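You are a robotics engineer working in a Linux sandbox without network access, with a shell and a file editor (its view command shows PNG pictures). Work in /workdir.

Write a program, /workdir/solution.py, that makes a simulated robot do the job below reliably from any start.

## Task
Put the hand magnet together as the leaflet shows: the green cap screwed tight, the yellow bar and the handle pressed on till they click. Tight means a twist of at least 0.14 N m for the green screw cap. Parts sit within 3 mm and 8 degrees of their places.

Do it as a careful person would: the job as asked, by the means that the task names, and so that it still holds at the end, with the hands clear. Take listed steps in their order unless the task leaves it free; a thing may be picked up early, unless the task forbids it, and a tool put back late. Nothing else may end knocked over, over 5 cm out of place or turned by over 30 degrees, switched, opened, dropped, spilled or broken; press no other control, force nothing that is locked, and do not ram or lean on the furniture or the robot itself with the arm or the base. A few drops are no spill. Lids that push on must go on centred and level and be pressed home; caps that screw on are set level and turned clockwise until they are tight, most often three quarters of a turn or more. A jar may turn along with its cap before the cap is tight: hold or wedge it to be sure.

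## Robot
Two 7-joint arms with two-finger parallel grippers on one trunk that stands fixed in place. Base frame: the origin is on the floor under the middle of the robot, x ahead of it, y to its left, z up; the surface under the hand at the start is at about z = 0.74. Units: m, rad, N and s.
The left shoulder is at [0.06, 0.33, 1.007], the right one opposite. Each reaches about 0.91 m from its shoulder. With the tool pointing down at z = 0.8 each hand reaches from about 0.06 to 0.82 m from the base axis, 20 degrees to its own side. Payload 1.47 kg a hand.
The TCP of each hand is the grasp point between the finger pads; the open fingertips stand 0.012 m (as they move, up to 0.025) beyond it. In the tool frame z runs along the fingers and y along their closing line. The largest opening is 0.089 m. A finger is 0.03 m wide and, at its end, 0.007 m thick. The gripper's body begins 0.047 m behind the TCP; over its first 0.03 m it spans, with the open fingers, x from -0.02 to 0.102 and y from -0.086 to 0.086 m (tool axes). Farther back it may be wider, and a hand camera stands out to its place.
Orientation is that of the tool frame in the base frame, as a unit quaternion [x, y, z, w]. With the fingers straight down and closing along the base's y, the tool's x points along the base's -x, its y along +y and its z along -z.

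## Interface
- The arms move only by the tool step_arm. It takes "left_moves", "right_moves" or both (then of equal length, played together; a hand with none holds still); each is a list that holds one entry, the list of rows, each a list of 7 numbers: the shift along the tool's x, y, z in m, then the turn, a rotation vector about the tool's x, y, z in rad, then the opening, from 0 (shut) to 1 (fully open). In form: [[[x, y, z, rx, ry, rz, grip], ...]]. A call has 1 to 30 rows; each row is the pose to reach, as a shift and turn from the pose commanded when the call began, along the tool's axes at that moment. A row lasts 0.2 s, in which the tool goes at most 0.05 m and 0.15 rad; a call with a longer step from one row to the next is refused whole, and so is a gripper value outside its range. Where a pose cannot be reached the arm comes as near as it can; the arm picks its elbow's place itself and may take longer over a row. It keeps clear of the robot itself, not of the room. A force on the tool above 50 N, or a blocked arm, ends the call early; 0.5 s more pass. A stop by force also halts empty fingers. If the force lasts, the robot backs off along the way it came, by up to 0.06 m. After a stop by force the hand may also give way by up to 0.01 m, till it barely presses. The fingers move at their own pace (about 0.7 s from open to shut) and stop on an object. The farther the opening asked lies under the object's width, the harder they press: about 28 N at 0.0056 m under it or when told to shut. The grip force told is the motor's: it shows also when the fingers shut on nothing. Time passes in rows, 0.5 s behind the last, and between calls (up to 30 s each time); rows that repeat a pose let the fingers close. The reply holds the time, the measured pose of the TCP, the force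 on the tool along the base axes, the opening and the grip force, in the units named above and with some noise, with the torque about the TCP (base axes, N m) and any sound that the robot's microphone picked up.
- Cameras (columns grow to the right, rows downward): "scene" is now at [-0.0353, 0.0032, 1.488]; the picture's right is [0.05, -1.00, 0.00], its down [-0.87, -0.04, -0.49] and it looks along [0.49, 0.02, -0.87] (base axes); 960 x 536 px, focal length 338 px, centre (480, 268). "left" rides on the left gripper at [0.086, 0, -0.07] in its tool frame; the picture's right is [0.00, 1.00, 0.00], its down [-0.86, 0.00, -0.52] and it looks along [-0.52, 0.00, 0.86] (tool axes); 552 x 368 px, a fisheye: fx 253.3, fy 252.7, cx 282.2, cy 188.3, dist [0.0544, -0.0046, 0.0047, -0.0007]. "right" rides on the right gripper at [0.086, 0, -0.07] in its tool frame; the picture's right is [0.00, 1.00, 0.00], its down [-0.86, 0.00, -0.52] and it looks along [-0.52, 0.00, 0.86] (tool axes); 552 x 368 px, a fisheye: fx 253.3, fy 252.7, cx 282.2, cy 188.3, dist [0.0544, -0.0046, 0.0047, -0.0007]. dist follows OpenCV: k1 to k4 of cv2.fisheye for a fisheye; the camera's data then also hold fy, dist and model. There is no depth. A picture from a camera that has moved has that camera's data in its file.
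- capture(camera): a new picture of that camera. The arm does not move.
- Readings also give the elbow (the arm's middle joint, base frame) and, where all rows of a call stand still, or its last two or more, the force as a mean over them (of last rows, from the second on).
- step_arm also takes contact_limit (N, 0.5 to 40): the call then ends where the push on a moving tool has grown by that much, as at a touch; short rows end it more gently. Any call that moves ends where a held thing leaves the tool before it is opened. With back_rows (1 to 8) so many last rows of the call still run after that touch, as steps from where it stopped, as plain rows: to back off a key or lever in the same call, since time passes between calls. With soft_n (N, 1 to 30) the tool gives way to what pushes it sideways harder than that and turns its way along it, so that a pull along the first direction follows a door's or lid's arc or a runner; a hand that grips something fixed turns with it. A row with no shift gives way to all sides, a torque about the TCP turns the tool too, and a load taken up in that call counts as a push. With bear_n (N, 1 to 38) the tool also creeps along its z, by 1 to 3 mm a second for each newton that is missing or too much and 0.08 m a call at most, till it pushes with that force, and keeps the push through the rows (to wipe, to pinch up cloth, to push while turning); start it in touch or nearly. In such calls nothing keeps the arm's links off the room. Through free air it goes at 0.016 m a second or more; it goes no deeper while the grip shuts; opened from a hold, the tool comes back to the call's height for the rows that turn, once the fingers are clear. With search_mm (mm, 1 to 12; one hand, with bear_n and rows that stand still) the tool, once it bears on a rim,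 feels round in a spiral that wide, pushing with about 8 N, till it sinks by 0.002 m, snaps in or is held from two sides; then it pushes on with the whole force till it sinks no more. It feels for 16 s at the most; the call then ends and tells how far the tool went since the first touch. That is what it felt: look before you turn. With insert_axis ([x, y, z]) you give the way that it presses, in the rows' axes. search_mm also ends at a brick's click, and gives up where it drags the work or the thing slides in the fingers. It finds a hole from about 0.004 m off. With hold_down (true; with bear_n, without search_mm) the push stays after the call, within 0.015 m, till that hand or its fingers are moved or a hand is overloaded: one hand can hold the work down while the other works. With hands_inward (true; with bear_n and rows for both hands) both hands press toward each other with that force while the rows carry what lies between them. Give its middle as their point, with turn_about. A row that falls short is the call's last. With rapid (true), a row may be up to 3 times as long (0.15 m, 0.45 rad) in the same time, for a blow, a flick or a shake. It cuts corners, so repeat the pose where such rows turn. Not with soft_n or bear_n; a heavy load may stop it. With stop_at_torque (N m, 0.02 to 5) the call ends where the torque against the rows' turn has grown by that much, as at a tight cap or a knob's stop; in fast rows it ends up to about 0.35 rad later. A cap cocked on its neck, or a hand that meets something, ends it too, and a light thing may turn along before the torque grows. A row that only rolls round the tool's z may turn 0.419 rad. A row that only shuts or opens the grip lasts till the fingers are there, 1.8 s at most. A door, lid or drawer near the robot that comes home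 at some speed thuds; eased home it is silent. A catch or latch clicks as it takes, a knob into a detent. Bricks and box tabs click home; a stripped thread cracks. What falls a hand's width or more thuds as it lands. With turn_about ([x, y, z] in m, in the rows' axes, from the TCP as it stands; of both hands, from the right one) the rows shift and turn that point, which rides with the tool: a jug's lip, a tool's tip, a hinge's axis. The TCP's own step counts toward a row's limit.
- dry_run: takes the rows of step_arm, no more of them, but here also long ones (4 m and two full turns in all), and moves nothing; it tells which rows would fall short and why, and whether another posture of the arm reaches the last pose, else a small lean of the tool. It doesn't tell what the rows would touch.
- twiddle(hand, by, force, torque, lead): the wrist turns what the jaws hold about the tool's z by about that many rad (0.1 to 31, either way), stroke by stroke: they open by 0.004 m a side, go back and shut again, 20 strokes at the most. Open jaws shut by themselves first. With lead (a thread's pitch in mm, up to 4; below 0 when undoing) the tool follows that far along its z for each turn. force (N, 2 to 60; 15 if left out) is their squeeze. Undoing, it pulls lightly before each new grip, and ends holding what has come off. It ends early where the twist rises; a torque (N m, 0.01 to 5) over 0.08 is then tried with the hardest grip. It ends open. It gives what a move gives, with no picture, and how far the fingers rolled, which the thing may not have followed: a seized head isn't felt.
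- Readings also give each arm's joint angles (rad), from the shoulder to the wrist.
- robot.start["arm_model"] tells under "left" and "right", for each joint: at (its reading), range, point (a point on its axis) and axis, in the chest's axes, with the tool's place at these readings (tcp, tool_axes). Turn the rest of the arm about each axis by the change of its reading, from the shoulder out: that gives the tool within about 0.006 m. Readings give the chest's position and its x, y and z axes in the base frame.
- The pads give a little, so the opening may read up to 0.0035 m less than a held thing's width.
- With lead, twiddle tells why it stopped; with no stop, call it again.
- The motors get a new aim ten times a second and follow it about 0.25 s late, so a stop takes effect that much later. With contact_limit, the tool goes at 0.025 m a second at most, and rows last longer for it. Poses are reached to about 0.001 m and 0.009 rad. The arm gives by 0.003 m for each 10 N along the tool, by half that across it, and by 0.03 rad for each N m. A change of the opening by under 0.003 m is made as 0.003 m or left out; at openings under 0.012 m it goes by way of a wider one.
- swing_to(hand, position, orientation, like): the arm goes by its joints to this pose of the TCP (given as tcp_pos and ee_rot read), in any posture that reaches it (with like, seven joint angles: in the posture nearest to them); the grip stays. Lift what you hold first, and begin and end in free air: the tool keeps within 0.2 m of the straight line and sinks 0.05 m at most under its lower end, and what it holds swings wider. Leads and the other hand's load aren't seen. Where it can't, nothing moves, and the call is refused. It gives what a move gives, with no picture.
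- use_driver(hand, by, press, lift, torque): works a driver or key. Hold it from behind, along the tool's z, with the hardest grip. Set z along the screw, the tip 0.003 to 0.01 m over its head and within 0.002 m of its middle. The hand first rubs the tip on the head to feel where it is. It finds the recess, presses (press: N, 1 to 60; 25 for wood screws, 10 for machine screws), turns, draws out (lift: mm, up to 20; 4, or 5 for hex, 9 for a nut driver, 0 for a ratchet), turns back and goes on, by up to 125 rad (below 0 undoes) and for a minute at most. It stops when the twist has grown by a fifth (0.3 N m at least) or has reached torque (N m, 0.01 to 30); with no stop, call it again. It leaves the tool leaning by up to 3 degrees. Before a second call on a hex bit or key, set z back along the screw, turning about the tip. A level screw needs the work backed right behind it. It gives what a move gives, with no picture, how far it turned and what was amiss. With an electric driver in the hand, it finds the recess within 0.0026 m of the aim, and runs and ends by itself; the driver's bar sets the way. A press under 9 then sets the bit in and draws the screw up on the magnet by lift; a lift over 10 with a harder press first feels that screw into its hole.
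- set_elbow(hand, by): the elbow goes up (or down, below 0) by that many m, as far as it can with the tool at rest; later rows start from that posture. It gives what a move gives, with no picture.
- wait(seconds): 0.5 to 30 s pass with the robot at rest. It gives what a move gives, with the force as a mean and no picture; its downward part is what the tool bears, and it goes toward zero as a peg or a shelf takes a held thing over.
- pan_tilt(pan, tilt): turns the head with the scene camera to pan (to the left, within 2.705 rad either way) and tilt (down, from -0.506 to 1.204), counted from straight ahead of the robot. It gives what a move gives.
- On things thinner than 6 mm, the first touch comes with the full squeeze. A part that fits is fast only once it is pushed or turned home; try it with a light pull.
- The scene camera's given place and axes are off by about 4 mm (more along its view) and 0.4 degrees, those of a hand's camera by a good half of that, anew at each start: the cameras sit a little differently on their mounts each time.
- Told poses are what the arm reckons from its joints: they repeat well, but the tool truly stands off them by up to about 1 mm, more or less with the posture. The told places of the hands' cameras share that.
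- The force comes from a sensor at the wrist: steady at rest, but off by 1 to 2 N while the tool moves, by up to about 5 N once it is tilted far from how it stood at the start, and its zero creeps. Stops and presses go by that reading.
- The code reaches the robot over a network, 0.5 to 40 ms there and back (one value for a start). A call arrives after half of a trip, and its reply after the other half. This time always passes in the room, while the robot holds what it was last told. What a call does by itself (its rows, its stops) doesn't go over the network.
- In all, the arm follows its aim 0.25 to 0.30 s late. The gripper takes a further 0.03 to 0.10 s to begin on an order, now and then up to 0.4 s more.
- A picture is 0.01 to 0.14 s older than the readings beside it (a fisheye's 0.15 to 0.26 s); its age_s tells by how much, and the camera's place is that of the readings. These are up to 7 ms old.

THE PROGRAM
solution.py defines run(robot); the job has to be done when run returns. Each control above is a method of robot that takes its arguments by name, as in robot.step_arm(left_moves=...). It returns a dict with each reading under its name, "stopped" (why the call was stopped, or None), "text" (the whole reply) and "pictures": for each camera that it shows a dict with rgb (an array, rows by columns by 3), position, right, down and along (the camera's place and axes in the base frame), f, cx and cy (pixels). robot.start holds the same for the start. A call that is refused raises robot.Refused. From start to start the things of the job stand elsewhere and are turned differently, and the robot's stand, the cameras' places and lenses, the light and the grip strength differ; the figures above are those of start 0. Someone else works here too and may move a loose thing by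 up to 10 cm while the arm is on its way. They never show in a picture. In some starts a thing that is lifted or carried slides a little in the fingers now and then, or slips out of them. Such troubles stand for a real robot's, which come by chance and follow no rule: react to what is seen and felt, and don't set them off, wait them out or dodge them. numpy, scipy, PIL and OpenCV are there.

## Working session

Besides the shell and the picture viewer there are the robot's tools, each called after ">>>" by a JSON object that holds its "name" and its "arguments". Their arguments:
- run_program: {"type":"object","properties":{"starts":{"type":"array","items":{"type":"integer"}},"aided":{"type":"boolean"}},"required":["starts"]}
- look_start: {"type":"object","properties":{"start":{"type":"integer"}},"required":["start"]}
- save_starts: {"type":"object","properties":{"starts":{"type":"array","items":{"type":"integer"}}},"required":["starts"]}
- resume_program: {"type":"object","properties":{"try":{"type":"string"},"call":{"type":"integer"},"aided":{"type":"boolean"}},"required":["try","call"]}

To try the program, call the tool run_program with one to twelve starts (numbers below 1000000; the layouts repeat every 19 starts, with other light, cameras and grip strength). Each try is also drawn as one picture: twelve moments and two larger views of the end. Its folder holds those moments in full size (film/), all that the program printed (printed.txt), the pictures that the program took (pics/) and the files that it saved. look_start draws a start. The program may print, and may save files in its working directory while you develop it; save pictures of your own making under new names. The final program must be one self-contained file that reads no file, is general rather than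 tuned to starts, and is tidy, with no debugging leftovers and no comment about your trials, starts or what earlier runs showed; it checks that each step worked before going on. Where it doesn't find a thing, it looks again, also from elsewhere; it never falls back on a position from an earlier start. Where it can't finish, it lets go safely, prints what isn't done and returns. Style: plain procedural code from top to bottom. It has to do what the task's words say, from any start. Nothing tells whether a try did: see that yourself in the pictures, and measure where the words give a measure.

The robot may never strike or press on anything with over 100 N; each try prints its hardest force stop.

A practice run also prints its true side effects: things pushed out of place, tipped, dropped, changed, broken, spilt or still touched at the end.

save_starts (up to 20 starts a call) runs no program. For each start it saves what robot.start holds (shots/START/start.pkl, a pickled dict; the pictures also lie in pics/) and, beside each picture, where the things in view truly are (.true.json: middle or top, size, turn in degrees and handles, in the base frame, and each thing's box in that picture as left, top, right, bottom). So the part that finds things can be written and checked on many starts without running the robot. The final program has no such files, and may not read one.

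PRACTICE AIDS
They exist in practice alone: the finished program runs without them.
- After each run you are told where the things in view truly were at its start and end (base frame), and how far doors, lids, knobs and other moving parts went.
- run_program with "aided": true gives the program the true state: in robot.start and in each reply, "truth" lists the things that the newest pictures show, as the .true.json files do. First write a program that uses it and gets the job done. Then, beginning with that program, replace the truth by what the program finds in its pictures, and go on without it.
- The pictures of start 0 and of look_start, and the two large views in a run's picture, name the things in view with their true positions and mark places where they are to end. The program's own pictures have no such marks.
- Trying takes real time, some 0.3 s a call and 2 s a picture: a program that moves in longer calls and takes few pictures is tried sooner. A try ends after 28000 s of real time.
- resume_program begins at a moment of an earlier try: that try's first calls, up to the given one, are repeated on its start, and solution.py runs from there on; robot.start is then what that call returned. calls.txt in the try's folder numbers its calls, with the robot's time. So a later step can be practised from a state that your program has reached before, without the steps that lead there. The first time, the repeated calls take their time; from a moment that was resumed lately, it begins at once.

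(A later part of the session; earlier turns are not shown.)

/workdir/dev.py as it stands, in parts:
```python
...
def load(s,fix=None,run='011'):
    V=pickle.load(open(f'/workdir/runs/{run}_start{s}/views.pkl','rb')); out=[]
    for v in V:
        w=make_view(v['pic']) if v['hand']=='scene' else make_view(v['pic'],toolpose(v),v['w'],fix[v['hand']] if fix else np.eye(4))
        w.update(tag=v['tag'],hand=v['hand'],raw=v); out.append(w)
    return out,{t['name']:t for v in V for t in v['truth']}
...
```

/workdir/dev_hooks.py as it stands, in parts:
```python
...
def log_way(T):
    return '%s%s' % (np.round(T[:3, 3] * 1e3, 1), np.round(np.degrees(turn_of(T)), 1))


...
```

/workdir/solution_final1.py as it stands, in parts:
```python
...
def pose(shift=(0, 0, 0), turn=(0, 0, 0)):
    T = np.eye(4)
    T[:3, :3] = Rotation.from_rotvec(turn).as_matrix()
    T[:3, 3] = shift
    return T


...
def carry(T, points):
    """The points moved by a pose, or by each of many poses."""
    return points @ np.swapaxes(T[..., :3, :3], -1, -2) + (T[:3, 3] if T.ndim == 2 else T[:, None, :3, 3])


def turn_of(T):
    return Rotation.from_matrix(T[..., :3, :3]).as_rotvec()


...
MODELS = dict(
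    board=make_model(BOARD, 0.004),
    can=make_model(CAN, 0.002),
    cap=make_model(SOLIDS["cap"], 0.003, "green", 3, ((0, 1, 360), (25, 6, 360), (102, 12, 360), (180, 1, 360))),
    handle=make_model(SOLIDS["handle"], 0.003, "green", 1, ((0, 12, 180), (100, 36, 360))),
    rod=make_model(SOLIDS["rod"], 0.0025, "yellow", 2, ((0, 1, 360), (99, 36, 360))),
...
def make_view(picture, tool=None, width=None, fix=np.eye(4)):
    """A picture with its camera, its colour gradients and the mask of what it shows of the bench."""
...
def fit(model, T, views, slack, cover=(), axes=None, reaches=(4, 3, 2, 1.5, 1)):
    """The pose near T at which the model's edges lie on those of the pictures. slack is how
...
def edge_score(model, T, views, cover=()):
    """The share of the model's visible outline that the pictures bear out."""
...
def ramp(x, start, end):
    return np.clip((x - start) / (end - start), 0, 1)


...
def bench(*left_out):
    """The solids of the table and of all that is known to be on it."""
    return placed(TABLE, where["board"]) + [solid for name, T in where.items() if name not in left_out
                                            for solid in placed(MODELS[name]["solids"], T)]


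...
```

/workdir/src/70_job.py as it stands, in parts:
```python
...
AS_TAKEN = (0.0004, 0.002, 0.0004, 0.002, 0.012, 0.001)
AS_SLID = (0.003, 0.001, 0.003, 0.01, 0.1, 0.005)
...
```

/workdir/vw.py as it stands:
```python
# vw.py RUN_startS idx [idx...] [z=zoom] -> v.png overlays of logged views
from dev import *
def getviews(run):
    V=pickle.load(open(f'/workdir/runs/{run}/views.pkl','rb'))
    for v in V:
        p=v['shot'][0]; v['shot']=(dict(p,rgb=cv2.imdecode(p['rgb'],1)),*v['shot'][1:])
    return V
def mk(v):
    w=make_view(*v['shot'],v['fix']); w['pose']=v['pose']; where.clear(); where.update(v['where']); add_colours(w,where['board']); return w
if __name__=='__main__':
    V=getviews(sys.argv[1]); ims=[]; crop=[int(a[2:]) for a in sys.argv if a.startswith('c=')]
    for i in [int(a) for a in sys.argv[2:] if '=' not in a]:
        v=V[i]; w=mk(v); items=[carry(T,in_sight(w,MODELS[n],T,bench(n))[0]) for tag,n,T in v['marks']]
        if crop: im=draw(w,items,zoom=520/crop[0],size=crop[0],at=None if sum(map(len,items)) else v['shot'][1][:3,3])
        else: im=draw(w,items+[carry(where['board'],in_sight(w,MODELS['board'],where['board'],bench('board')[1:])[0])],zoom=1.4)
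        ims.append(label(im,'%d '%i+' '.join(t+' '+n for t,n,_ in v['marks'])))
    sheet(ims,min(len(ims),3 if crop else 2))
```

```bash
cd /workdir && sed -n '/===== handle/,$p' runs/043_start97/log.txt | cut -c1-230 | head -90
```

```text
===== handle after call 259 real 839s
PLAN handle left merit 17.9 pick lean 3 place lean 100 cam up 0.00 heading 405 open 0.033 depth 6.9 aside -0.0 hold 0.105 low 0.801 [0.73 0.34 0.06 2.05 0.03 0.78 2.63] [ 0.48 -0.22 -0.14  2.97  2.69  1.38 -1.43]
    #260 462s step_arm left  [439.   81.7 934.1] F [-0.1, 0.0, 0.0] T [0.02, 0.0, -0.01] w 0.0328 0.0   
    #261 464s swing_to left  [430.6  23.4 931.6] F [0.2, 0.1, 0.4] T [-0.01, 0.06, 0.0] w 0.0328 0.0   [0.6 0.1 0.1 2.  0.  1.  0.8]
    #262 467s swing_to left  [413.4 -34.8 926.1] F [0.1, -0.2, -0.3] T [0.04, 0.04, -0.01] w 0.0328 0.1   [0.7 0.2 0.1 1.9 0.  1.  2.6]
    #263 469s step_arm left  [414.5 -35.3 822.1] F [0.3, -0.1, 0.5] T [0.02, 0.05, -0.01] w 0.0328 0.1   
  view 36 left drift [-3.21 -1.05  0.68] [ 0.17 -0.19  0.06] board 0.75 n 216
there 0.75 handle [364.6 -50.4 769.3] tilt 102.7 yaw 106.6 
    #266 474s step_arm left {'contact_limit': 4} [413.8 -35.7 776.7] F [0.5, -0.4, 0.4] T [0.07, 0.09, -0.01] w 0.0328 0.1   
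  view 37 left drift [-2.6  -1.14  0.95] [ 0.16 -0.04 -0.09] board 0.67 n 167
there 0.70 handle [364.9 -50.4 769.7] tilt 102.8 yaw 106.4 
    #269 476s step_arm left  [413.8 -35.6 776.8] F [0.6, -0.2, 0.3] T [0.04, 0.1, -0.01] w 0.0328 0.1   
    #270 477s step_arm left  [413.8 -35.6 776.7] F [0.5, -0.3, 0.4] T [0.05, 0.08, -0.01] w 0.0179 27.8   
    #271 479s step_arm left  [413.8 -34.9 957.1] F [0.5, -0.1, -0.7] T [0.03, 0.07, -0.01] w 0.0179 27.6   
    #272 481s swing_to left  [316.2 -53.5 969.7] F [0.2, -0.1, -0.6] T [0.02, 0.02, -0.03] w 0.0179 28.1   [ 0.7 -0.  -0.   2.2  0.9  1.1  1.3]
    #273 483s swing_to left  [ 346.2  -42.5 1030.7] F [-0.2, -0.6, -1.0] T [-0.06, 0.0, 0.02] w 0.0176 28.1   [ 0.6 -0.2 -0.1  2.6  1.8  1.2 -0. ]
    #274 486s swing_to left  [ 428.8   94.3 1030.2] F [0.6, -1.3, -1.3] T [-0.1, -0.09, 0.05] w 0.0176 28.2   [ 0.5 -0.4 -0.1  3.   2.7  1.2 -1.4]
    #275 487s step_arm left  [428.6  94.8 984.9] F [0.4, -1.2, -1.2] T [-0.1, -0.07, 0.06] w 0.0176 28.1   
  view 38 left drift [-2.54 -0.73 -0.66] [-0.09  0.11  0.02] board 0.47 n 167
in hand handle [0.17 0.58] [ 2.   1.5 -4.9][-9.9  0.8  0.3]
held handle [442.7  79.6 940.9] tilt 10.2 yaw 46.0 
NOTE replan1
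    #278 490s step_arm left  [ 428.2   94.7 1035.3] F [0.1, -1.1, -1.2] T [-0.08, -0.05, 0.09] w 0.0176 27.9   
    #279 492s swing_to left  [ 350.1  -10.4 1067.5] F [0.1, -0.9, -1.5] T [-0.13, 0.01, -0.02] w 0.0176 28.1   [ 0.5 -0.4 -0.1  2.7  1.8  1.2 -1. ]
    #280 494s swing_to left  [ 319.8   11.8 1028.1] F [0.0, -0.8, -0.9] T [0.03, 0.04, -0.05] w 0.0176 27.6   [ 0.5 -0.3 -0.   2.4  0.9  1.2 -0.6]
    #281 496s swing_to left  [ 409.2  111.4 1038.9] F [0.2, -0.2, -0.4] T [0.03, 0.05, -0.01] w 0.0176 27.5   [ 0.5 -0.3  0.   2.1  0.1  1.2 -0.2]
    #282 498s swing_to left  [406.7 140.8 983.2] F [0.2, 0.0, 0.3] T [-0.07, 0.05, 0.01] w 0.0176 27.9   [ 0.7  0.1  0.1  2.  -0.6  1.6 -1.3]
    #283 500s swing_to left  [ 436.1   66.8 1034.4] F [0.7, -0.6, -0.1] T [-0.06, 0.04, 0.12] w 0.0176 27.7   [ 1.1  0.5  0.   1.8 -1.2  2.  -2.3]
    #284 501s step_arm left  [436.5  67.8 987.9] F [0.4, -0.8, 0.0] T [-0.07, 0.04, 0.1] w 0.0176 27.8   
  view 39 left drift [-2.04 -2.43 -0.63] [-0.02 -0.14  0.04] board 0.73 n 198
in hand handle [0.26 0.34] [-1.6 -1.9 -2.3][-3.3 -3.1  0.5]
held handle [441.4  78.3 939.3] tilt 3.6 yaw 146.7 
goal 0.72 cap [440.1  79.4 811. ] tilt 0.0 yaw 179.7 
    #287 503s step_arm left  [437.   70.9 991.2] F [0.2, -0.5, 0.2] T [-0.1, 0.05, 0.05] w 0.0176 27.7   
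    #288 506s step_arm left {'contact_limit': 4} [437.5  70.7 942.4] F [0.1, -0.3, 0.5] T [-0.13, 0.07, 0.01] w 0.0176 28.0   
    #289 511s step_arm left {'contact_limit': 3} [437.6  71.2 913.9] F [0.8, -0.4, 1.9] T [-0.12, 0.06, 0.09] w 0.0176 28.2  stopped in row 22 (left hand): the force on the tool changed by as much as was asked; the commanded pose 
thread handle 0.0 0.0 foot 0.8069 low 0.8010
    #290 512s step_arm left  [437.5  71.2 913.9] F [0.6, -0.2, 0.7] T [-0.09, 0.07, 0.08] w 0.026 0.0   
    #291 513s step_arm left  [416.3  31.2 916.3] F [0.8, -0.4, 1.0] T [-0.12, 0.08, 0.11] w 0.026 0.0   
    #292 515s step_arm left  [416.4  31.2 916.3] F [0.7, -0.3, 1.1] T [-0.14, 0.09, 0.1] w 0.0661 0.2   
    #293 516s step_arm left  [416.7  31.1 975.2] F [0.1, -0.2, 0.6] T [-0.08, 0.05, 0.0] w 0.0661 0.0   
    #294 518s swing_to left  [415.4  91.7 931.6] F [0.1, -0.5, 0.5] T [-0.13, 0.09, 0.01] w 0.0661 0.3   [ 0.9  0.3 -0.   1.8 -0.5  1.6 -1.2]
    #295 520s swing_to left  [441.3  82.4 980.5] F [0.0, 0.0, -0.2] T [0.02, 0.02, -0.01] w 0.0661 0.0   [ 0.7 -0.1 -0.2  2.1 -0.   1.1 -0. ]
  view 40 left drift [-1.88 -2.48 -0.37] [-0.18  0.1  -0.01] board 0.75 n 589
sitting 0.41 handle [439.5  81.8 860.2] tilt 2.8 yaw 156.5 
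    #298 522s step_arm left  [441.3  82.2 980.4] F [-0.1, -0.2, -0.3] T [0.03, 0.0, -0.01] w 0.0204 0.1   
    #299 526s swing_to left  [441.3  82.6 930.8] F [0.2, -0.1, 0.6] T [-0.03, 0.04, -0.01] w 0.0204 0.2   [ 0.7 -0.  -0.1  2.2 -0.   1.   2.4]
    #302 530s step_arm left  [441.1  82.6 930.6] F [-0.3, -0.3, 0.3] T [0.03, -0.02, -0.01] w 0.0204 0.1   
    #305 534s step_arm left  [441.1  82.4 930.8] F [-0.9, -0.8, 0.6] T [0.06, 0.05, 0.0] w 0.0199 0.1   
    #308 538s step_arm left  [439.8  82.1 930.9] F [-2.4, 0.3, 0.5] T [-0.05, 0.06, 0.04] w 0.0204 0.6   
  view 41 left drift [-2.53 -3.26  0.27] [ 0.09 -0.08 -0.  ] board 0.70 n 394
  view 42 left drift [-2.69 -3.44  0.13] [ 0.02 -0.12 -0.39] board 0.71 n 760
  view 43 left drift [-1.8  -3.22 -0.31] [-0.08  0.15 -0.09] board 0.71 n 387
  view 44 left drift [-2.32 -3.4   0.27] [ 0.02 -0.04 -0.17] board 0.80 n 543
search 0.04 handle [526.6 208.5 768.5] tilt 93.5 yaw -166.6 
    #311 550s swing_to left  [408.4 165.7 939.5] F [0.1, -0.3, 0.4] T [0.04, 0.02, -0.01] w 0.0204 0.0   [ 0.4 -0.2  0.   2.4 -0.   1.  -0. ]
    #312 554s swing_to left  [361.3 233.4 930. ] F [0.3, 0.1, 0.0] T [-0.01, 0.07, -0.01] w 0.0204 0.1   [ 0.4 -0.5 -0.   2.6 -0.   1.   2.3]
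    #315 558s step_arm left  [361.6 232.6 930.1] F [0.1, -0.1, -0.2] T [0.02, 0.04, 0.0] w 0.0204 0.1   
    #318 562s step_arm left  [361.1 233.4 929.8] F [0.0, -0.1, 0.1] T [0.02, 0.02, -0.01] w 0.0204 0.1   
    #321 566s step_arm left  [361.2 233.1 929.8] F [-0.1, 0.3, 0.2] T [-0.05, 0.01, 0.0] w 0.0204 0.0   
  view 45 left drift [-6.4  -2.29 -0.41] [ 0.04 -0.22 -0.22] board 0.45 n 469
  view 46 left drift [-5.81 -3.86 -0.39] [-0.66  0.2  -0.13] board 0.46 n 566
  view 47 left drift [-5.34 -9.24 -0.64] [-0.79  0.17 -0.07] board 0.49 n 317
  view 48 left drift [-5.05  0.83 -2.17] [-0.05 -0.2  -0.19] board 0.44 n 517
search 0.41 handle [ 433.7 -365.1  764.8] tilt 99.3 yaw -128.6 
    #324 576s swing_to left  [ 224.6  548.8 1023. ] F [-0.1, -0.2, 0.3] T [0.03, 0.0, -0.02] w 0.0204 0.2   [-0.5 -0.8 -0.3  2.5 -0.2  1.4 -2.2]
    #325 578s step_arm right  [ 225.7 -549.4 1019.1] F [0.0, -0.1, 0.0] T [0.03, -0.01, -0.01] w 0.0199 0.1   
    #326 580s swing_to right  [ 399.8 -361.2  988.9] F [0.2, -0.2, -0.5] T [0.04, 0.0, -0.01] w 0.0199 0.0   [ 0.1 -0.5 -0.1  2.4 -0.1  1.2 -2.3]
    #327 582s swing_to right  [362.2 -70.  930.6] F [-0.1, 0.0, -0.2] T [0.01, -0.02, -0.02] w 0.0199 0.1   [ 0.7 -0.2  0.1  2.4  0.   1.  -2.4]
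    #330 587s step_arm right  [361.2 -68.1 928.9] F [0.0, -0.3, 0.0] T [0.06, -0.01, -0.01] w 0.0199 0.0   
    #333 591s step_arm right  [361.3 -69.  929.8] F [-0.2, -0.1, 0.0] T [0.02, -0.03, -0.01] w 0.0199 0.1   
    #336 595s step_arm right  [361.2 -68.3 929.3] F [0.0, 0.0, -0.3] T [0.01, 0.0, -0.01] w 0.0199 0.0   
  view 49 right drift [-6.82 -6.6  -1.15] [-0.31 -0.13 -0.78] board 0.49 n 669
  view 50 right drift [-7.69 -4.54  0.56] [-0.07  0.16 -0.65] board 0.33 n 276
  view 51 right drift [-7.27 -4.45  2.24] [-0.84  0.08 -0.26] board 0.44 n 427
  view 52 right drift [-7.52  0.47  0.2 ] [-0.15  0.13 -0.63] board 0.41 n 316
search 0.05 handle [530.8 202.8 802.4] tilt 12.3 yaw 68.9 
    #339 604s swing_to right  [ 403.8 -361.7  989.3] F [0.2, 0.0, -0.2] T [0.01, 0.03, -0.02] w 0.0199 0.0   [ 0.1 -0.5 -0.1  2.4 -0.1  1.2  0. ]
    #340 608s swing_to right  [ 232.6 -552.6 1018.5] F [0.3, -0.3, -0.2] T [0.05, 0.03, -0.02] w 0.0199 0.0   [-0.5 -0.7 -0.3  2.5 -0.2  1.4 -2.3]
    #341 611s swing_to left  [373.4 340.  985.9] F [0.2, 0.1, 0.4] T [-0.01, 0.04, -0.01] w 0.0204 0.1   [ 0.1 -0.6 -0.1  2.5 -0.1  1.2  0. ]
    #342 614s swing_to left  [294.5  78.5 931.9] F [0.1, 0.2, 0.1] T [-0.02, 0.03, 0.0] w 0.0204 0.1   [ 0.7 -0.4  0.1  2.5  0.   1.   2.3]
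    #345 618s step_arm left  [294.3  78.6 932.2] F [0.2, -0.3, 0.1] T [0.05, 0.04, 0.0] w 0.0204 0.1   
    #348 623s step_arm left  [295.   79.2 933.2] F [-0.2, -0.2, 0.5] T [0.03, -0.01, 0.0] w 0.0204 0.1   
    #351 627s step_arm left  [295.   78.7 933. ] F [0.1, -0.1, -0.3] T [0.03, 0.03, -0.01] w 0.0204 0.0   
  view 53 left drift [-6.75 -2.64  0.78] [-0.77  0.05 -0.68] board 0.50 n 559
  view 54 left drift [-7.54 -8.26  0.72] [-0.93 -0.13 -0.14] board 0.64 n 332
  view 55 left drift [-6.27 -8.75 -3.09] [-0.3  -0.32 -0.29] board 0.61 n 566
  view 56 left drift [ -7.49 -15.3    0.18] [-0.01  0.   -0.35] board 0.85 n 728
search 0.11 handle [545.9 172.5 803.7] tilt 4.1 yaw 45.8 
    #354 635s swing_to left  [370.  259.1 935. ] F [0.2, -0.2, 0.4] T [0.04, 0.04, -0.01] w 0.0204 0.0   [ 0.3 -0.5 -0.1  2.6 -0.   1.  -0. ]
```

```bash
cd /workdir && export OMP_NUM_THREADS=1 && python vw.py 043_start97 37 38 39 40 && cp v.png v1.png && sed -n '/===== handle/,$p' runs/043_start99/log.txt | grep -v "^  view \|^    #" | cut -c1-230 | head -70
```

```text
===== handle after call 323 real 978s
PLAN handle right merit 18.6 pick lean 2 place lean 100 cam up 0.00 heading 105 open 0.033 depth 3.8 aside -0.0 hold 0.105 low 0.801 [ 0.74  0.85  0.04  1.2   0.01  1.09 -0.8 ] [ 0.86  0.23  0.03  2.42 -2.51  1.35  1.28]
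there 0.61 handle [490.4 142.2 770.7] tilt 101.9 yaw 89.4 
there 0.60 handle [490.4 142.1 770. ] tilt 102.2 yaw 89.5 
LOST handle [0.54 0.14 0.87]
search 0.67 handle [481.9 142.4 770.4] tilt 102.9 yaw 92.3 
PLAN handle right merit 17.6 pick lean 3 place lean 100 cam up 0.00 heading 105 open 0.033 depth 1.7 aside 0.0 hold 0.105 low 0.801 [ 0.75  0.88  0.04  1.13  0.    1.17 -0.83] [ 0.86  0.23  0.03  2.43 -2.51  1.36  1.28]
there 0.68 handle [482.  142.6 769.8] tilt 103.0 yaw 92.4 
there 0.65 handle [482.  142.3 769.5] tilt 102.9 yaw 92.5 
LOST handle [0.54 0.   1.01]
search 0.18 handle [685.3  -6.8 773.5] tilt 115.5 yaw -61.5 
sitting 0.25 handle [539.9  34.7 856.7] tilt 3.7 yaw 89.9 
search 0.16 handle [685.3  -9.  770.3] tilt 107.7 yaw -58.1 
search 0.16 handle [682.3  -9.2 770.7] tilt 102.7 yaw -70.7 
search 0.36 handle [595.2 -35.4 768.4] tilt 103.1 yaw 89.2 
search 0.54 handle [605.5 -35.1 764.4] tilt 107.5 yaw 88.3 
search 0.15 handle [682.2  -8.  767.3] tilt 103.0 yaw -55.2 
search 0.37 handle [592.8  10.6 789.8] tilt 108.1 yaw 90.6 
search 0.32 handle [600.2 -44.1 773.1] tilt 100.4 yaw 79.9 
search 0.17 handle [683.5  -5.  773.7] tilt 114.0 yaw -65.0 
search 0.16 handle [683.9  -8.2 771.1] tilt 107.7 yaw -61.2 
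search 0.21 handle [691.3 -10.6 767.2] tilt 95.5 yaw 98.6 
search 0.13 handle [603.3 -47.2 764.7] tilt 103.9 yaw 104.2 
search 0.53 handle [606.1 -35.2 763.7] tilt 107.3 yaw 88.3 
PLAN handle None
search 0.15 handle [686.1  -7.4 771.2] tilt 110.7 yaw -55.2 
search 0.22 handle [690.8 -11.3 767.5] tilt 96.2 yaw 101.2 
search 0.28 handle [597.2 -36.3 766.7] tilt 102.2 yaw 90.5 
search 0.54 handle [605.5 -35.2 764.4] tilt 107.3 yaw 88.3 
search 0.16 handle [685.9  -6.4 766.1] tilt 98.5 yaw -54.8 
search 0.42 handle [594.6 -24.7 771.8] tilt 99.7 yaw 101.3 
search 0.56 handle [605.4 -35.4 765.1] tilt 106.4 yaw 88.7 
search 0.16 handle [685.5  -7.9 771.5] tilt 110.4 yaw -55.7 
search 0.60 handle [605.3 -35.4 764.4] tilt 107.9 yaw 88.9 
PLAN handle None
search 0.15 handle [685.7  -9.4 766.8] tilt 100.8 yaw -52.8 
search 0.22 handle [691.1 -10.7 767.7] tilt 96.2 yaw 101.1 
search 0.19 handle [598.5 -44.2 769.3] tilt 105.4 yaw 99.3 
search 0.53 handle [605.4 -35.4 764.6] tilt 107.4 yaw 88.2 
search 0.16 handle [688.1  -9.  769.8] tilt 111.1 yaw -52.4 
search 0.36 handle [593.4   8.8 789.5] tilt 108.4 yaw 90.8 
search 0.42 handle [604.4 -40.1 769.6] tilt 105.2 yaw 87.7 
search 0.59 handle [605.3 -35.4 764.3] tilt 108.0 yaw 88.9 
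PLAN handle None
search 0.14 handle [680.1  -6.7 770.6] tilt 91.4 yaw -57.9 
search 0.16 handle [683.   -6.7 774.2] tilt 112.1 yaw -57.9 
search 0.19 handle [600.3 -44.  767.3] tilt 104.8 yaw 99.7 
search 0.54 handle [605.5 -35.2 764.3] tilt 107.5 yaw 88.2 
search 0.15 handle [688.6  -7.7 768.9] tilt 111.6 yaw -52.9 
search 0.33 handle [593.4  10.7 789.2] tilt 108.0 yaw 89.5 
Traceback (most recent call last):
  File "solution.py", line 1462, in run
    fit_part(to_do[0])
    ~~~~~~~~^^^^^^^^^^
  File "solution.py", line 1446, in fit_part
    side = put_on(name)
  File "solution.py", line 1420, in put_on
    find_missing()
    ~~~~~~~~~~~~^^
  File "solution.py", line 844, in find_missing
    search_from(spot, leniency)
    ~~~~~~~~~~~^^^^^^^^^^^^^^^^
  File "solution.py", line 818, in search_from
    views = [registered(side, shot) for shot in turn_and_look(side, spot)]
                                                ~~~~~~~~~~~~~^^^^^^^^^^^^
  File "solution.py", line 745, in turn_and_look
    shots.append(take_picture(side))
                 ~~~~~~~~~~~~^^^^^^
  File "solution.py", line 713, in take_picture
    command("wait", seconds=0.5)
```

View /workdir/v1.png

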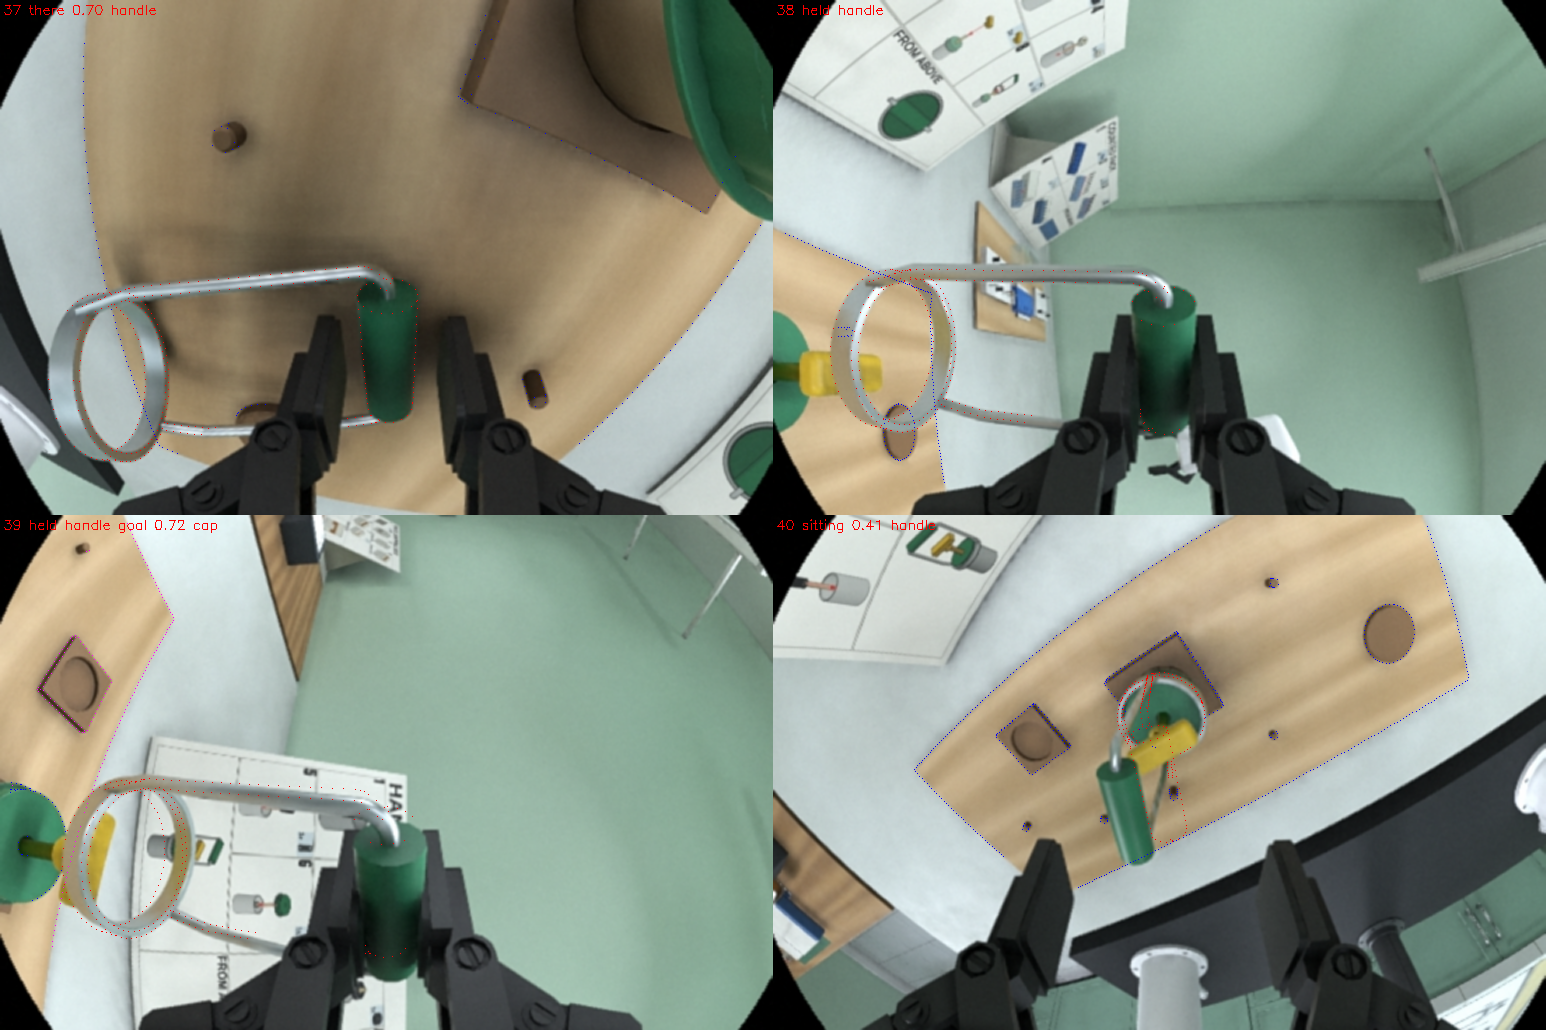

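```bash
cd /workdir && cat dev.py t55.py; ls runs | sed 's/_start.*//' | sort | uniq -c | tr '\n' ' '; nproc
```

```text
import glob,pickle,sys,time
exec('\n'.join(open(f).read() for f in sorted(glob.glob('/workdir/src/*.py'))+['/workdir/dev_hooks.py']))
log=print
np.set_printoptions(precision=2,suppress=True,linewidth=200)
def toolpose(v):
    T=np.eye(4); T[:3,:3]=Rotation.from_quat(v['quat']).as_matrix(); T[:3,3]=v['tcp']; return T
def load(s,fix=None,run='011'):
    V=pickle.load(open(f'/workdir/runs/{run}_start{s}/views.pkl','rb')); out=[]
    for v in V:
        w=make_view(v['pic']) if v['hand']=='scene' else make_view(v['pic'],toolpose(v),v['w'],fix[v['hand']] if fix else np.eye(4))
        w.update(tag=v['tag'],hand=v['hand'],raw=v); out.append(w)
    return out,{t['name']:t for v in V for t in v['truth']}
def draw(view,items,zoom=3,size=None,at=None,mask=False):
    """items: list of point arrays (base frame)"""
    px=[project(view,p) for p in items if len(p)]
    im=np.ascontiguousarray(np.uint8(view['rgb'])[:,:,::-1])
    if mask: im[view["free"]<.5]//=2
    if size:
        c=project(view,np.array(at)) if at is not None else np.vstack(px).mean(0); o=np.round(c-size/2)
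        im=cv2.warpAffine(im,np.float32([[1,0,-o[0]],[0,1,-o[1]]]),(size,size))
    else: o=np.zeros(2)
    im=cv2.resize(im,None,fx=zoom,fy=zoom,interpolation=cv2.INTER_CUBIC)
    for k,P in enumerate(px):
        for u in ((P-o+.5)*zoom-.5): cv2.circle(im,(int(round(u[0])),int(round(u[1]))),1 if zoom>2.5 else 0,[(0,0,255),(255,0,0),(255,0,255),(0,255,255)][k%4],-1)
    return im
def sheet(ims,n,name='v.png'):
    ims=list(ims)
    while len(ims)%n: ims.append(ims[0]*0)
    cv2.imwrite('/workdir/'+name,np.vstack([np.hstack(ims[i:i+n]) for i in range(0,len(ims),n)]))
def label(im,t): cv2.putText(im,t,(3,14),0,0.45,(0,0,255),1); return im
NAMES=dict(cap='green screw cap',handle='bow handle',rod='brass pull rod',bar='yellow release bar',magnet='ring magnet',buffer='buffer ring',spring='return spring',can='magnet can',board='magnet work board')
MID=dict(cap=.008,handle=.0572,rod=.052,bar=.010,magnet=.006,buffer=.0045,spring=.0165,can=.031)
def err(n,P,T):
    t=T[NAMES[n]]; e=(carry(P,MID[n]*Z)-t['centre'])*1e3; tilt=np.degrees(np.arccos(P[2,2]))
    return e,tilt-t['tilt']
def register(v,B):
    B1=fit(MODELS['board'],B,[v],reaches=(4,3,2,1.5,1),slack=(.002,)*3+(.008,)*3)
    v['pose']=B@np.linalg.inv(B1)@v['pose']; add_colours(v,B)
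import glob,re,numpy as np,collections,sys
np.set_printoptions(precision=2,suppress=True,linewidth=220)
R=collections.defaultdict(list); S=collections.defaultdict(list); D=collections.defaultdict(list)
for d in sorted(glob.glob('runs/*')):
    if d[5:8] not in sys.argv[1:]: continue
    try: L=open(d+'/log.txt').read().splitlines()
    except: continue
    seen=set()
    for l in L:
        w=l.split()
        if l.startswith('in hand') and w[2] not in seen:
            R[w[2]].append(max(map(float,re.findall(r'[\d.]+',l.split(']')[0])))); seen.add(w[2])
        if l.startswith('sitting'): S[w[2]].append(float(w[1]))
        if l.startswith('PLAN') and w[2]!='None': D[w[1]].append(float(w[w.index('depth')+1]))
for k,v in R.items(): print('hand',k,len(v),np.sort(v)[:12],'median %.2f'%np.median(v))
for k,v in S.items(): print('sit',k,len(v),np.sort(v)[:12],'median %.2f'%np.median(v))
for k,v in D.items(): print('depth',k,len(v),np.sort(v)[:16],'median %.2f'%np.median(v))
      1 002       1 003       1 004       1 005       1 006       1 007       1 008       1 009       1 010      10 011       3 012       1 013       1 014       6 015      10 016       1 017      11 018      12 019      10 020       8 021       1 022       1 023       1 024       1 025       1 026      12 027       8 028      12 029       3 030       1 031       1 032       1 033       1 034       1 035       1 036       1 037       1 038       1 039       1 040       1 041      12 042      12 043 2
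```

```bash
cd /workdir && cat > t60.py <<'EOF'
# collects all in-hand views of the dev runs
from vw import *
import os
out=[]
for d in sorted(glob.glob('runs/*')):
    if d[5:8] not in ('019','027','028','042','043') or not os.path.exists(d+'/views.pkl'): continue
    V=pickle.load(open(d+'/views.pkl','rb'))
    for i,v in enumerate(V):
        for tag,n,T in v['marks']:
            if tag=='held' or (tag.startswith('sitting') and n in ('bar','handle','cap','rod','spring')):
                out.append((d[5:],i,tag,n,v))
pickle.dump(out,open('held.pkl','wb'))
import collections
print(collections.Counter((o[2][:4],o[3]) for o in out))
EOF
export OMP_NUM_THREADS=1; python t60.py; grep -h "in hand handle" runs/0{19,27,42,43}_*/log.txt; grep -h "in hand rod" runs/0{19,27,42,43}_*/log.txt | awk '{print}' | sort | head -20
```

```text
Counter({('held', 'magnet'): 139, ('held', 'bar'): 86, ('held', 'cap'): 68, ('held', 'handle'): 62, ('held', 'spring'): 59, ('held', 'rod'): 57, ('sitt', 'rod'): 56, ('sitt', 'cap'): 53, ('held', 'buffer'): 50, ('sitt', 'spring'): 46, ('sitt', 'bar'): 46, ('sitt', 'handle'): 46})
in hand handle [0.25 0.56] [-0.7  1.7  1.1][-3.9  1.5 -0.1]
in hand handle [0.55 0.55] [-0.3  2.   1.1][-0.1 -0.4 -0.1]
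in hand handle [0.53 0.53] [-0.5  2.2  0.7][ 0.  -0.9 -0. ]
in hand handle [0.47 0.55] [0.5 1.6 1.3][-0.5  1.7  0.3]
in hand handle [0.54 0.54] [0.  0.4 1.2][0.1 1.  0. ]
in hand handle [0.58 0.58] [-0.2 -0.3 -0.1][ 0.2  0.1 -0. ]
in hand handle [0.5 0.5] [ 0.7 -0.2  0.1][-0.1 -0.4  0. ]
in hand handle [0.56 0.56] [ 0.3  0.2 -0.3][-0. -1.  0.]
in hand handle [0.55 0.55] [0.5 0.6 1.1][-0.  -0.8  0. ]
in hand handle [0.4  0.55] [ 0.2 -0.2 -0.5][ 2.6 -0.6  0.4]
in hand handle [0.4  0.55] [ 0.4 -0.1 -0.8][ 2.8 -0.9  0.5]
in hand handle [0.55 0.55] [-0.   0.8 -0.6][ 0.1 -0.7 -0. ]
in hand handle [0.56 0.56] [-0.4  2.1  0.9][ 0.2 -1.4 -0.1]
in hand handle [0.54 0.54] [-0.5  1.9  1. ][ 0.1 -0.3 -0.1]
in hand handle [0.55 0.55] [-0.7  2.2  1.1][ 0.1 -1.4 -0.1]
in hand handle [0.55 0.55] [ 0.2 -0.6 -0.6][-0.1  1.2  0. ]
in hand handle [0.54 0.54] [ 0.2 -0.6 -0.8][-0.1  1.2  0. ]
in hand handle [0.55 0.55] [ 0.3 -0.7 -0.6][-0.1  1.3  0. ]
in hand handle [0.54 0.54] [ 0.1 -0.7 -0.6][-0.1  1.1  0. ]
in hand handle [0.29 0.49] [-0.5  1.1 -3.6][-4.5  1.6 -0.2]
in hand handle [0.54 0.54] [0.2 0.7 0.1][-0.1 -1.6  0. ]
in hand handle [0.5  0.57] [-1.3 -0.5 -1.8][-1.5  1.3  0.4]
in hand handle [0.5  0.58] [-1.5 -0.9 -1.7][-1.6  1.1  0.4]
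in hand handle [0.49 0.59] [-1.  -0.5 -1.8][-1.8  1.5  0.3]
in hand handle [0.48 0.58] [-1.2 -0.3 -1.7][-1.9  1.6  0.3]
in hand handle [0.6 0.6] [-0.   0.3  0. ][ 0.2 -0.7 -0. ]
in hand handle [0.58 0.58] [ 1.2 -0.4 -0.2][0.1 0.6 0. ]
in hand handle [0.48 0.48] [0.4 0.7 0.3][ 0.1  0.1 -0. ]
in hand handle [0.59 0.59] [ 0.1  1.4 -0.4][ 0.1 -0.3 -0. ]
in hand handle [0.59 0.59] [ 0.6 -0.2 -0.7][-0.1  1.8  0.1]
in hand handle [0.54 0.54] [ 0.2 -0.8 -0.3][-0.1  0.8  0.1]
in hand handle [0.53 0.53] [ 0.6  0.1 -0.4][-0.   0.2  0. ]
in hand handle [0.54 0.54] [ 0.2 -0.3 -0.4][-0.1  0.7  0.1]
in hand handle [0.59 0.59] [-0.6  2.2  1. ][-0.2 -1.3  0. ]
in hand handle [0.59 0.59] [ 0.3 -0.3 -0.1][-0.1 -0.3  0. ]
in hand handle [0.58 0.65] [ 1.5 -0.2 -0.2][ 0.3 -2.  -0.1]
in hand handle [0.59 0.59] [0.3 0.2 0. ][ 0.1 -0.5 -0. ]
in hand handle [0.61 0.61] [-0.2 -0.3  0. ][-0.2 -0.6  0. ]
in hand handle [0.56 0.56] [ 0.2  0.8 -0.5][ 0.3 -2.  -0.1]
in hand handle [0.49 0.49] [-0.9  1.6  0.5][-0.1 -0.3  0. ]
in hand handle [0.52 0.52] [-0.4  1.8  0.1][ 0.  -1.3 -0. ]
in hand handle [0.49 0.49] [-0.6  1.5 -0.1][ 0.1  0.5 -0. ]
in hand handle [0.54 0.54] [-0.9 -1.2  1. ][0.1 0.1 0. ]
in hand handle [0.56 0.56] [-0.7 -1.1  0.6][ 0.  -0.1  0. ]
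in hand handle [0.56 0.56] [-0.9 -1.2  0.5][-0.  -0.3  0. ]
in hand handle [0.53 0.53] [0.1 0.4 0. ][ 0.  -0.8  0. ]
in hand handle [0.46 0.46] [ 0.1  0.9 -0.6][-0.1 -0.   0. ]
in hand handle [0.37 0.59] [ 0.8  0.9 -3.1][ 3.2  0.2 -0.1]
in hand handle [0.29 0.55] [ 0.6 -0.1 -3. ][-4.2  1.4  0.6]
in hand handle [0.55 0.55] [-0.5  2.3  1.6][-0.1 -0.3 -0. ]
in hand handle [0.53 0.53] [ 1.2  0.1 -0.3][ 0.3 -1.5 -0. ]
in hand handle [0.49 0.56] [1.5 0.2 0.3][ 0.9 -1.5 -0.2]
in hand handle [0.54 0.54] [-0.3 -0.1 -0. ][-0.  -1.2  0.1]
in hand handle [0.57 0.57] [ 0.1  0.6 -0. ][ 0.   0.5 -0. ]
in hand handle [0.47 0.47] [ 0.4  0.9 -0.3][-0.1  0.3 -0. ]
in hand handle [0.48 0.48] [-0.1  0.9  0.8][-0.3  1.4  0.1]
in hand handle [0.56 0.56] [0.6 2.5 0.8][-0.2 -0.2  0. ]
in hand handle [0.53 0.6 ] [-0.5  2.2  2.1][-0.  -2.   0.1]
in hand handle [0.62 0.62] [-0.1 -0.7  0.1][-0.1  0.3  0. ]
in hand handle [0.17 0.58] [ 2.   1.5 -4.9][-9.9  0.8  0.3]
in hand handle [0.26 0.34] [-1.6 -1.9 -2.3][-3.3 -3.1  0.5]
in hand handle [0.6 0.6] [-0.4  0.5 -0.1][ 0.   1.3 -0. ]
in hand rod [0.46 0.64] [-6.3 -0.4  3.5][ 0.1 -1.4 -0.1]
in hand rod [0.49 0.64] [-4.5 -0.4  0.2][-0.1  1.3 -0.1]
in hand rod [0.51 0.62] [-5.1 -0.3  0.8][ 0.2  1.4 -0.1]
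in hand rod [0.54 0.65] [-4.4  1.4  2.6][ 0.2  2.4 -0.2]
in hand rod [0.56 0.56] [-0.6  0.3 -0.2][-0.  -0.9  0. ]
in hand rod [0.57 0.57] [-0.5  0.8 -0.3][ 0.  -1.2 -0. ]
in hand rod [0.58 0.58] [ 0.   0.7 -0. ][ 0.1  0.3 -0. ]
in hand rod [0.58 0.58] [-0.   0.2  0.2][ 0.  -0.9 -0. ]
in hand rod [0.59 0.59] [-0.1  0.1 -0. ][ 0.   0.2 -0. ]
in hand rod [0.59 0.71] [-5.1 -0.   1.6][ 0.4 -0.1 -0.3]
in hand rod [0.61 0.61] [-0.2  0.7 -0.2][ 0.  -0.9 -0. ]
in hand rod [0.61 0.61] [-0.3 -0.  -0.3][ 0.  -0.3 -0. ]
in hand rod [0.62 0.69] [-3.6  1.3  1.4][ 0.1  1.2 -0.1]
in hand rod [0.64 0.64] [-0.   0.3 -0.1][0.  0.5 0. ]
in hand rod [0.64 0.64] [-0.   0.5 -0. ][ 0.  -0.2 -0. ]
in hand rod [0.64 0.64] [-0.2  1.  -0.2][ 0.  -0.8 -0. ]
in hand rod [0.64 0.64] [-0.5  0.6 -0.4][ 0.  -1.1 -0. ]
in hand rod [0.65 0.65] [0.  0.2 0.1][0.  0.4 0. ]
in hand rod [0.66 0.66] [ 0.1 -0.1  0. ][-0.  0.  0.]
in hand rod [0.67 0.67] [0.  0.5 0.1][0.  0.3 0. ]
```

```bash
cd /workdir && cat > t61.py <<'EOF'
from vw import *
H=pickle.load(open('held.pkl','rb'))
def prep(v):
    v=dict(v); p=v['shot'][0]; v['shot']=(dict(p,rgb=cv2.imdecode(p['rgb'],1)),*v['shot'][1:]); w=mk(v)
    cam=make_view(*v['shot'],v['fix'])['pose']; toolT=v['pose']@np.linalg.inv(cam)@v['shot'][1]
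    return v,w,toolT
if __name__=='__main__':
  for run,i,tag,n,v in H:
    if run=='043_start97' and n=='handle' and tag=='held':
        v,w,toolT=prep(v); model=MODELS[n]
        T=toolT@v['load'][0]['frame']@np.linalg.inv(model['solids'][0]['frame'])
        axes=pose(carry(T,np.array([0,0,.1053])),turn_of(toolT)); cover=bench(); res=[]
        t=time.time()
        for x,z,k in itertools.product((0,-.005,.005),(0,-.005,.005,.01),(0,-1,1,-2,2,-3,3)):
            slid=axes@pose((x,0,z),k*X*.1)
            U=fit(model,slid@np.linalg.inv(axes)@T,[w],AS_SLID,cover,slid)
            res.append((edge_score(model,U,[w],cover),x,z,k,log_way(np.linalg.inv(axes)@U@np.linalg.inv(T)@axes),U))
        res.sort(key=first,reverse=True); print(run,i,time.time()-t,model['extent'], np.linalg.inv(toolT)@axes)
        for r in res[:14]: print('  %.2f'%r[0],*r[1:5])
EOF
export OMP_NUM_THREADS=1; python t61.py
```

```text
043_start97 38 2.370291233062744 0.10899623846700926 [[ 1.    0.   -0.    0.  ]
 [-0.    1.   -0.    0.  ]
 [-0.    0.    1.    0.02]
 [ 0.    0.    0.    1.  ]]
  0.58 0 -0.005 -2 [ 2.3  1.5 -5.9][-10.6   0.8   0. ]
  0.57 0 0 -1 [ 1.9  1.5 -4.8][-9.9  0.8  0.3]
  0.55 0.005 -0.005 -2 [ 2.5  1.8 -5.3][-10.2  -2.2  -0.1]
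  0.52 0 0 -2 [ 2.7  1.7 -5.2][-10.3  -0.6  -0.1]
  0.51 0 0.005 -1 [ 1.9  1.6 -3.3][-8.9 -0.4  0.4]
  0.46 0.005 0 -1 [ 2.4  1.5 -2.4][-8.4 -1.6  0. ]
  0.45 -0.005 -0.005 -2 [-0.2 -1.6 -6.6][-11.9   2.8  -0.2]
  0.42 0.005 0.005 -1 [ 3.   1.6 -0.8][-7.4 -2.2 -0.2]
  0.41 -0.005 0 -2 [-2.7 -1.1 -0.3][-9.5 -1.9  0.6]
  0.39 0 0.01 0 [ 0.8 -0.3  0.5][-6.7 -1.   0.3]
  0.35 -0.005 0.01 -1 [-8.3 -2.4  9.5][-5.4 -6.   1.6]
  0.33 0 0.01 -1 [-6.  -2.6 10.3][-5.2 -8.1  0.6]
  0.31 -0.005 0.005 -1 [-9.4 -2.3  9.1][-5.1 -5.5  1.5]
  0.31 0.005 0 -2 [ 1.7 -0.8 -1.4][-10.1  -4.8  -0.3]
043_start97 39 2.228811025619507 0.10899623846700926 [[ 1.    0.   -0.    0.  ]
 [-0.    1.   -0.    0.  ]
 [ 0.    0.    1.    0.01]
 [ 0.    0.    0.    1.  ]]
  0.52 0 -0.005 -1 [  1.7   1.3 -11.1][-8.3 -3.1  0.1]
  0.41 0.005 -0.005 -1 [ 3.5  1.4 -8.5][-6.9 -3.8 -0.8]
  0.39 -0.005 0 -1 [-7.7 -2.8  0.2][-5.7 -4.3  1.2]
  0.34 0 0 0 [-1.6 -1.9 -2.3][-3.3 -3.1  0.5]
  0.34 -0.005 0.005 0 [-7.7 -2.   5.6][-1.5 -4.2  0.6]
  0.34 0 0 -1 [ 2.1  0.4 -2.2][-5.1  1.3 -1.2]
  0.34 0 0.005 0 [ 1.7  1.9 -3.4][-3.5 -1.7  0.1]
  0.33 -0.005 -0.005 -1 [-4.7 -0.9 -6.7][-7.6 -3.2  1. ]
  0.31 -0.005 0.005 -1 [-4.1 -1.9  5. ][-3.6  3.5 -0. ]
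  0.30 -0.005 0.01 0 [-5.5 -1.6  9.9][-1.  -0.1  0.5]
  0.28 0 0.005 -1 [-0.1  0.1  7. ][-1.7  3.6 -0.9]
  0.28 -0.005 0 0 [-4.9 -2.  -1.3][-3.  -3.   0.4]
  0.26 -0.005 -0.005 -2 [-3.5  0.3 -8.4][-11.7  -4.4   0.6]
  0.26 0 -0.005 0 [-2.2 -1.4 -1.9][-0.9 -2.8  0.4]
```

```bash
cd /workdir && cat > t62.py <<'EOF'
from t61 import *
def in_hand2(name,T,point,toolT,view,zs,ks):
    model,cover=MODELS[name],bench()
    axes = pose(carry(T, point), turn_of(toolT))
    twist = (X if name == "handle" else Y) * min(0.3, 0.012 / model["extent"])
    kept = fit(model, T, [view], AS_TAKEN, cover, axes, (3, 2, 1.5, 1))
    finds = [(edge_score(model, kept, [view], cover), 0, kept)]
    for x, z, sign in itertools.product((0, -0.005, 0.005), zs, ks):
        slid = axes @ pose((x, 0, z), sign * twist)
        U = fit(model, slid @ np.linalg.inv(axes) @ T, [view], AS_SLID, cover, slid)
        way = np.linalg.norm(carry(U, model["skin"]) - carry(kept, model["skin"]), axis=1).mean()
        handicap = (0.04 + 0.16 * ramp(way, 0, 0.012)) * (2.5 if name == "spring" else 1)
        finds.append((edge_score(model, U, [view], cover), handicap, U))
    score, _, U = max(finds, key=lambda find: find[0] - find[1])
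    return finds[0][0],score,U,log_way(np.linalg.inv(axes) @ U @ np.linalg.inv(T) @ axes),max(f[0] for f in finds)
for run,i,tag,n,v in H:
    if tag=='held' and n in sys.argv[1:]:
        old=[T for t,m,T in v['marks'] if t=='held'][0]
        v,w,toolT=prep(v); model=MODELS[n]
        if len(v['load'])!=len(model['solids']): continue
        T=toolT@v['load'][0]['frame']@np.linalg.inv(model['solids'][0]['frame'])
        point=np.array([0,0,.1053 if n=='handle' else .082 if n=='rod' else model['middle'][2]])
        a=in_hand2(n,T,point,toolT,w,(0,.005,.01),(0,-1,1)); b=in_hand2(n,T,point,toolT,w,(0,.005,.01,-.005,-.01),(0,-1,1,-2,2))
        d=np.linalg.norm(carry(a[2],model['skin'])-carry(b[2],model['skin']),axis=1).mean()*1e3
        print(n,run,i,'%.2f %.2f %.2f max %.2f'%(a[0],a[1],b[1],b[4]),'d %.1f'%d,(a[3],b[3]) if d>1 else '',flush=True)
EOF
export OMP_NUM_THREADS=1; (python t62.py handle rod bar buffer > o1.txt &  python t62.py magnet cap spring > o2.txt; wait); cat o1.txt o2.txt | awk '$10>1.0 || $6<0.45' | cut -c1-200
```

```text
buffer 027_start68 24 0.44 0.44 0.44 max 0.44 d 0.0 
rod 042_start85 10 0.61 0.61 0.68 max 0.68 d 1.9 ('[-0.2  0.7 -0.2][ 0.  -0.9 -0. ]', '[-3.4  1.   2. ][ 0.2  1.5 -0.3]')
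buffer 043_start97 18 0.42 0.42 0.42 max 0.45 d 0.0 
handle 043_start97 39 0.26 0.34 0.57 max 0.57 d 7.0 ('[-1.6 -1.9 -2.3][-3.3 -3.1  0.5]', '[  0.5  -0.1 -12.9][-9.6 -4.1  0.3]')
spring 019_start30 33 0.44 0.44 0.44 max 0.61 d 0.0 
spring 019_start46 28 0.44 0.44 0.44 max 0.63 d 0.0 
spring 027_start57 22 0.43 0.43 0.43 max 0.63 d 0.0 
spring 027_start60 22 0.42 0.42 0.42 max 0.60 d 0.0 
spring 027_start63 22 0.40 0.40 0.40 max 0.59 d 0.0 
spring 027_start66 28 0.38 0.38 0.38 max 0.64 d 0.0 
magnet 042_start81 14 0.54 0.62 0.61 max 0.64 d 1.4 ('[-0.7  0.1  4. ][-0.2 -0.5  0. ]', '[0.2 0.1 2.9][-0.3  1.1 -0. ]')
spring 042_start87 22 0.36 0.36 0.36 max 0.62 d 0.0 
spring 042_start90 22 0.43 0.43 0.43 max 0.57 d 0.0 
spring 042_start90 25 0.44 0.44 0.60 max 0.60 d 1.5 ('[0.1 0.5 0.2][0.  1.1 0. ]', '[1.3 1.2 0.5][-0.4  5.3 -0.1]')
spring 042_start90 30 0.45 0.60 0.62 max 0.64 d 1.6 ('[ 0.3 -0.1  1.3][0.1 6.1 0. ]', '[1.4 0.5 0.4][-0.4  5.9 -0.1]')
spring 042_start90 31 0.41 0.41 0.62 max 0.62 d 1.8 ('[0.2 0.2 0.1][0.  1.5 0. ]', '[1.5 1.2 0.5][-0.4  6.2 -0.1]')
spring 042_start90 33 0.39 0.39 0.39 max 0.57 d 0.0 
spring 042_start92 28 0.32 0.32 0.32 max 0.59 d 0.0 
spring 043_start102 22 0.42 0.42 0.42 max 0.61 d 0.0 
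spring 043_start83 22 0.44 0.44 0.44 max 0.56 d 0.0 
spring 043_start93 34 0.42 0.42 0.42 max 0.60 d 0.0 
spring 043_start96 34 0.43 0.43 0.43 max 0.59 d 0.0 
spring 043_start98 22 0.42 0.42 0.42 max 0.59 d 0.0 
spring 043_start99 39 0.40 0.40 0.40 max 0.66 d 0.0 
```

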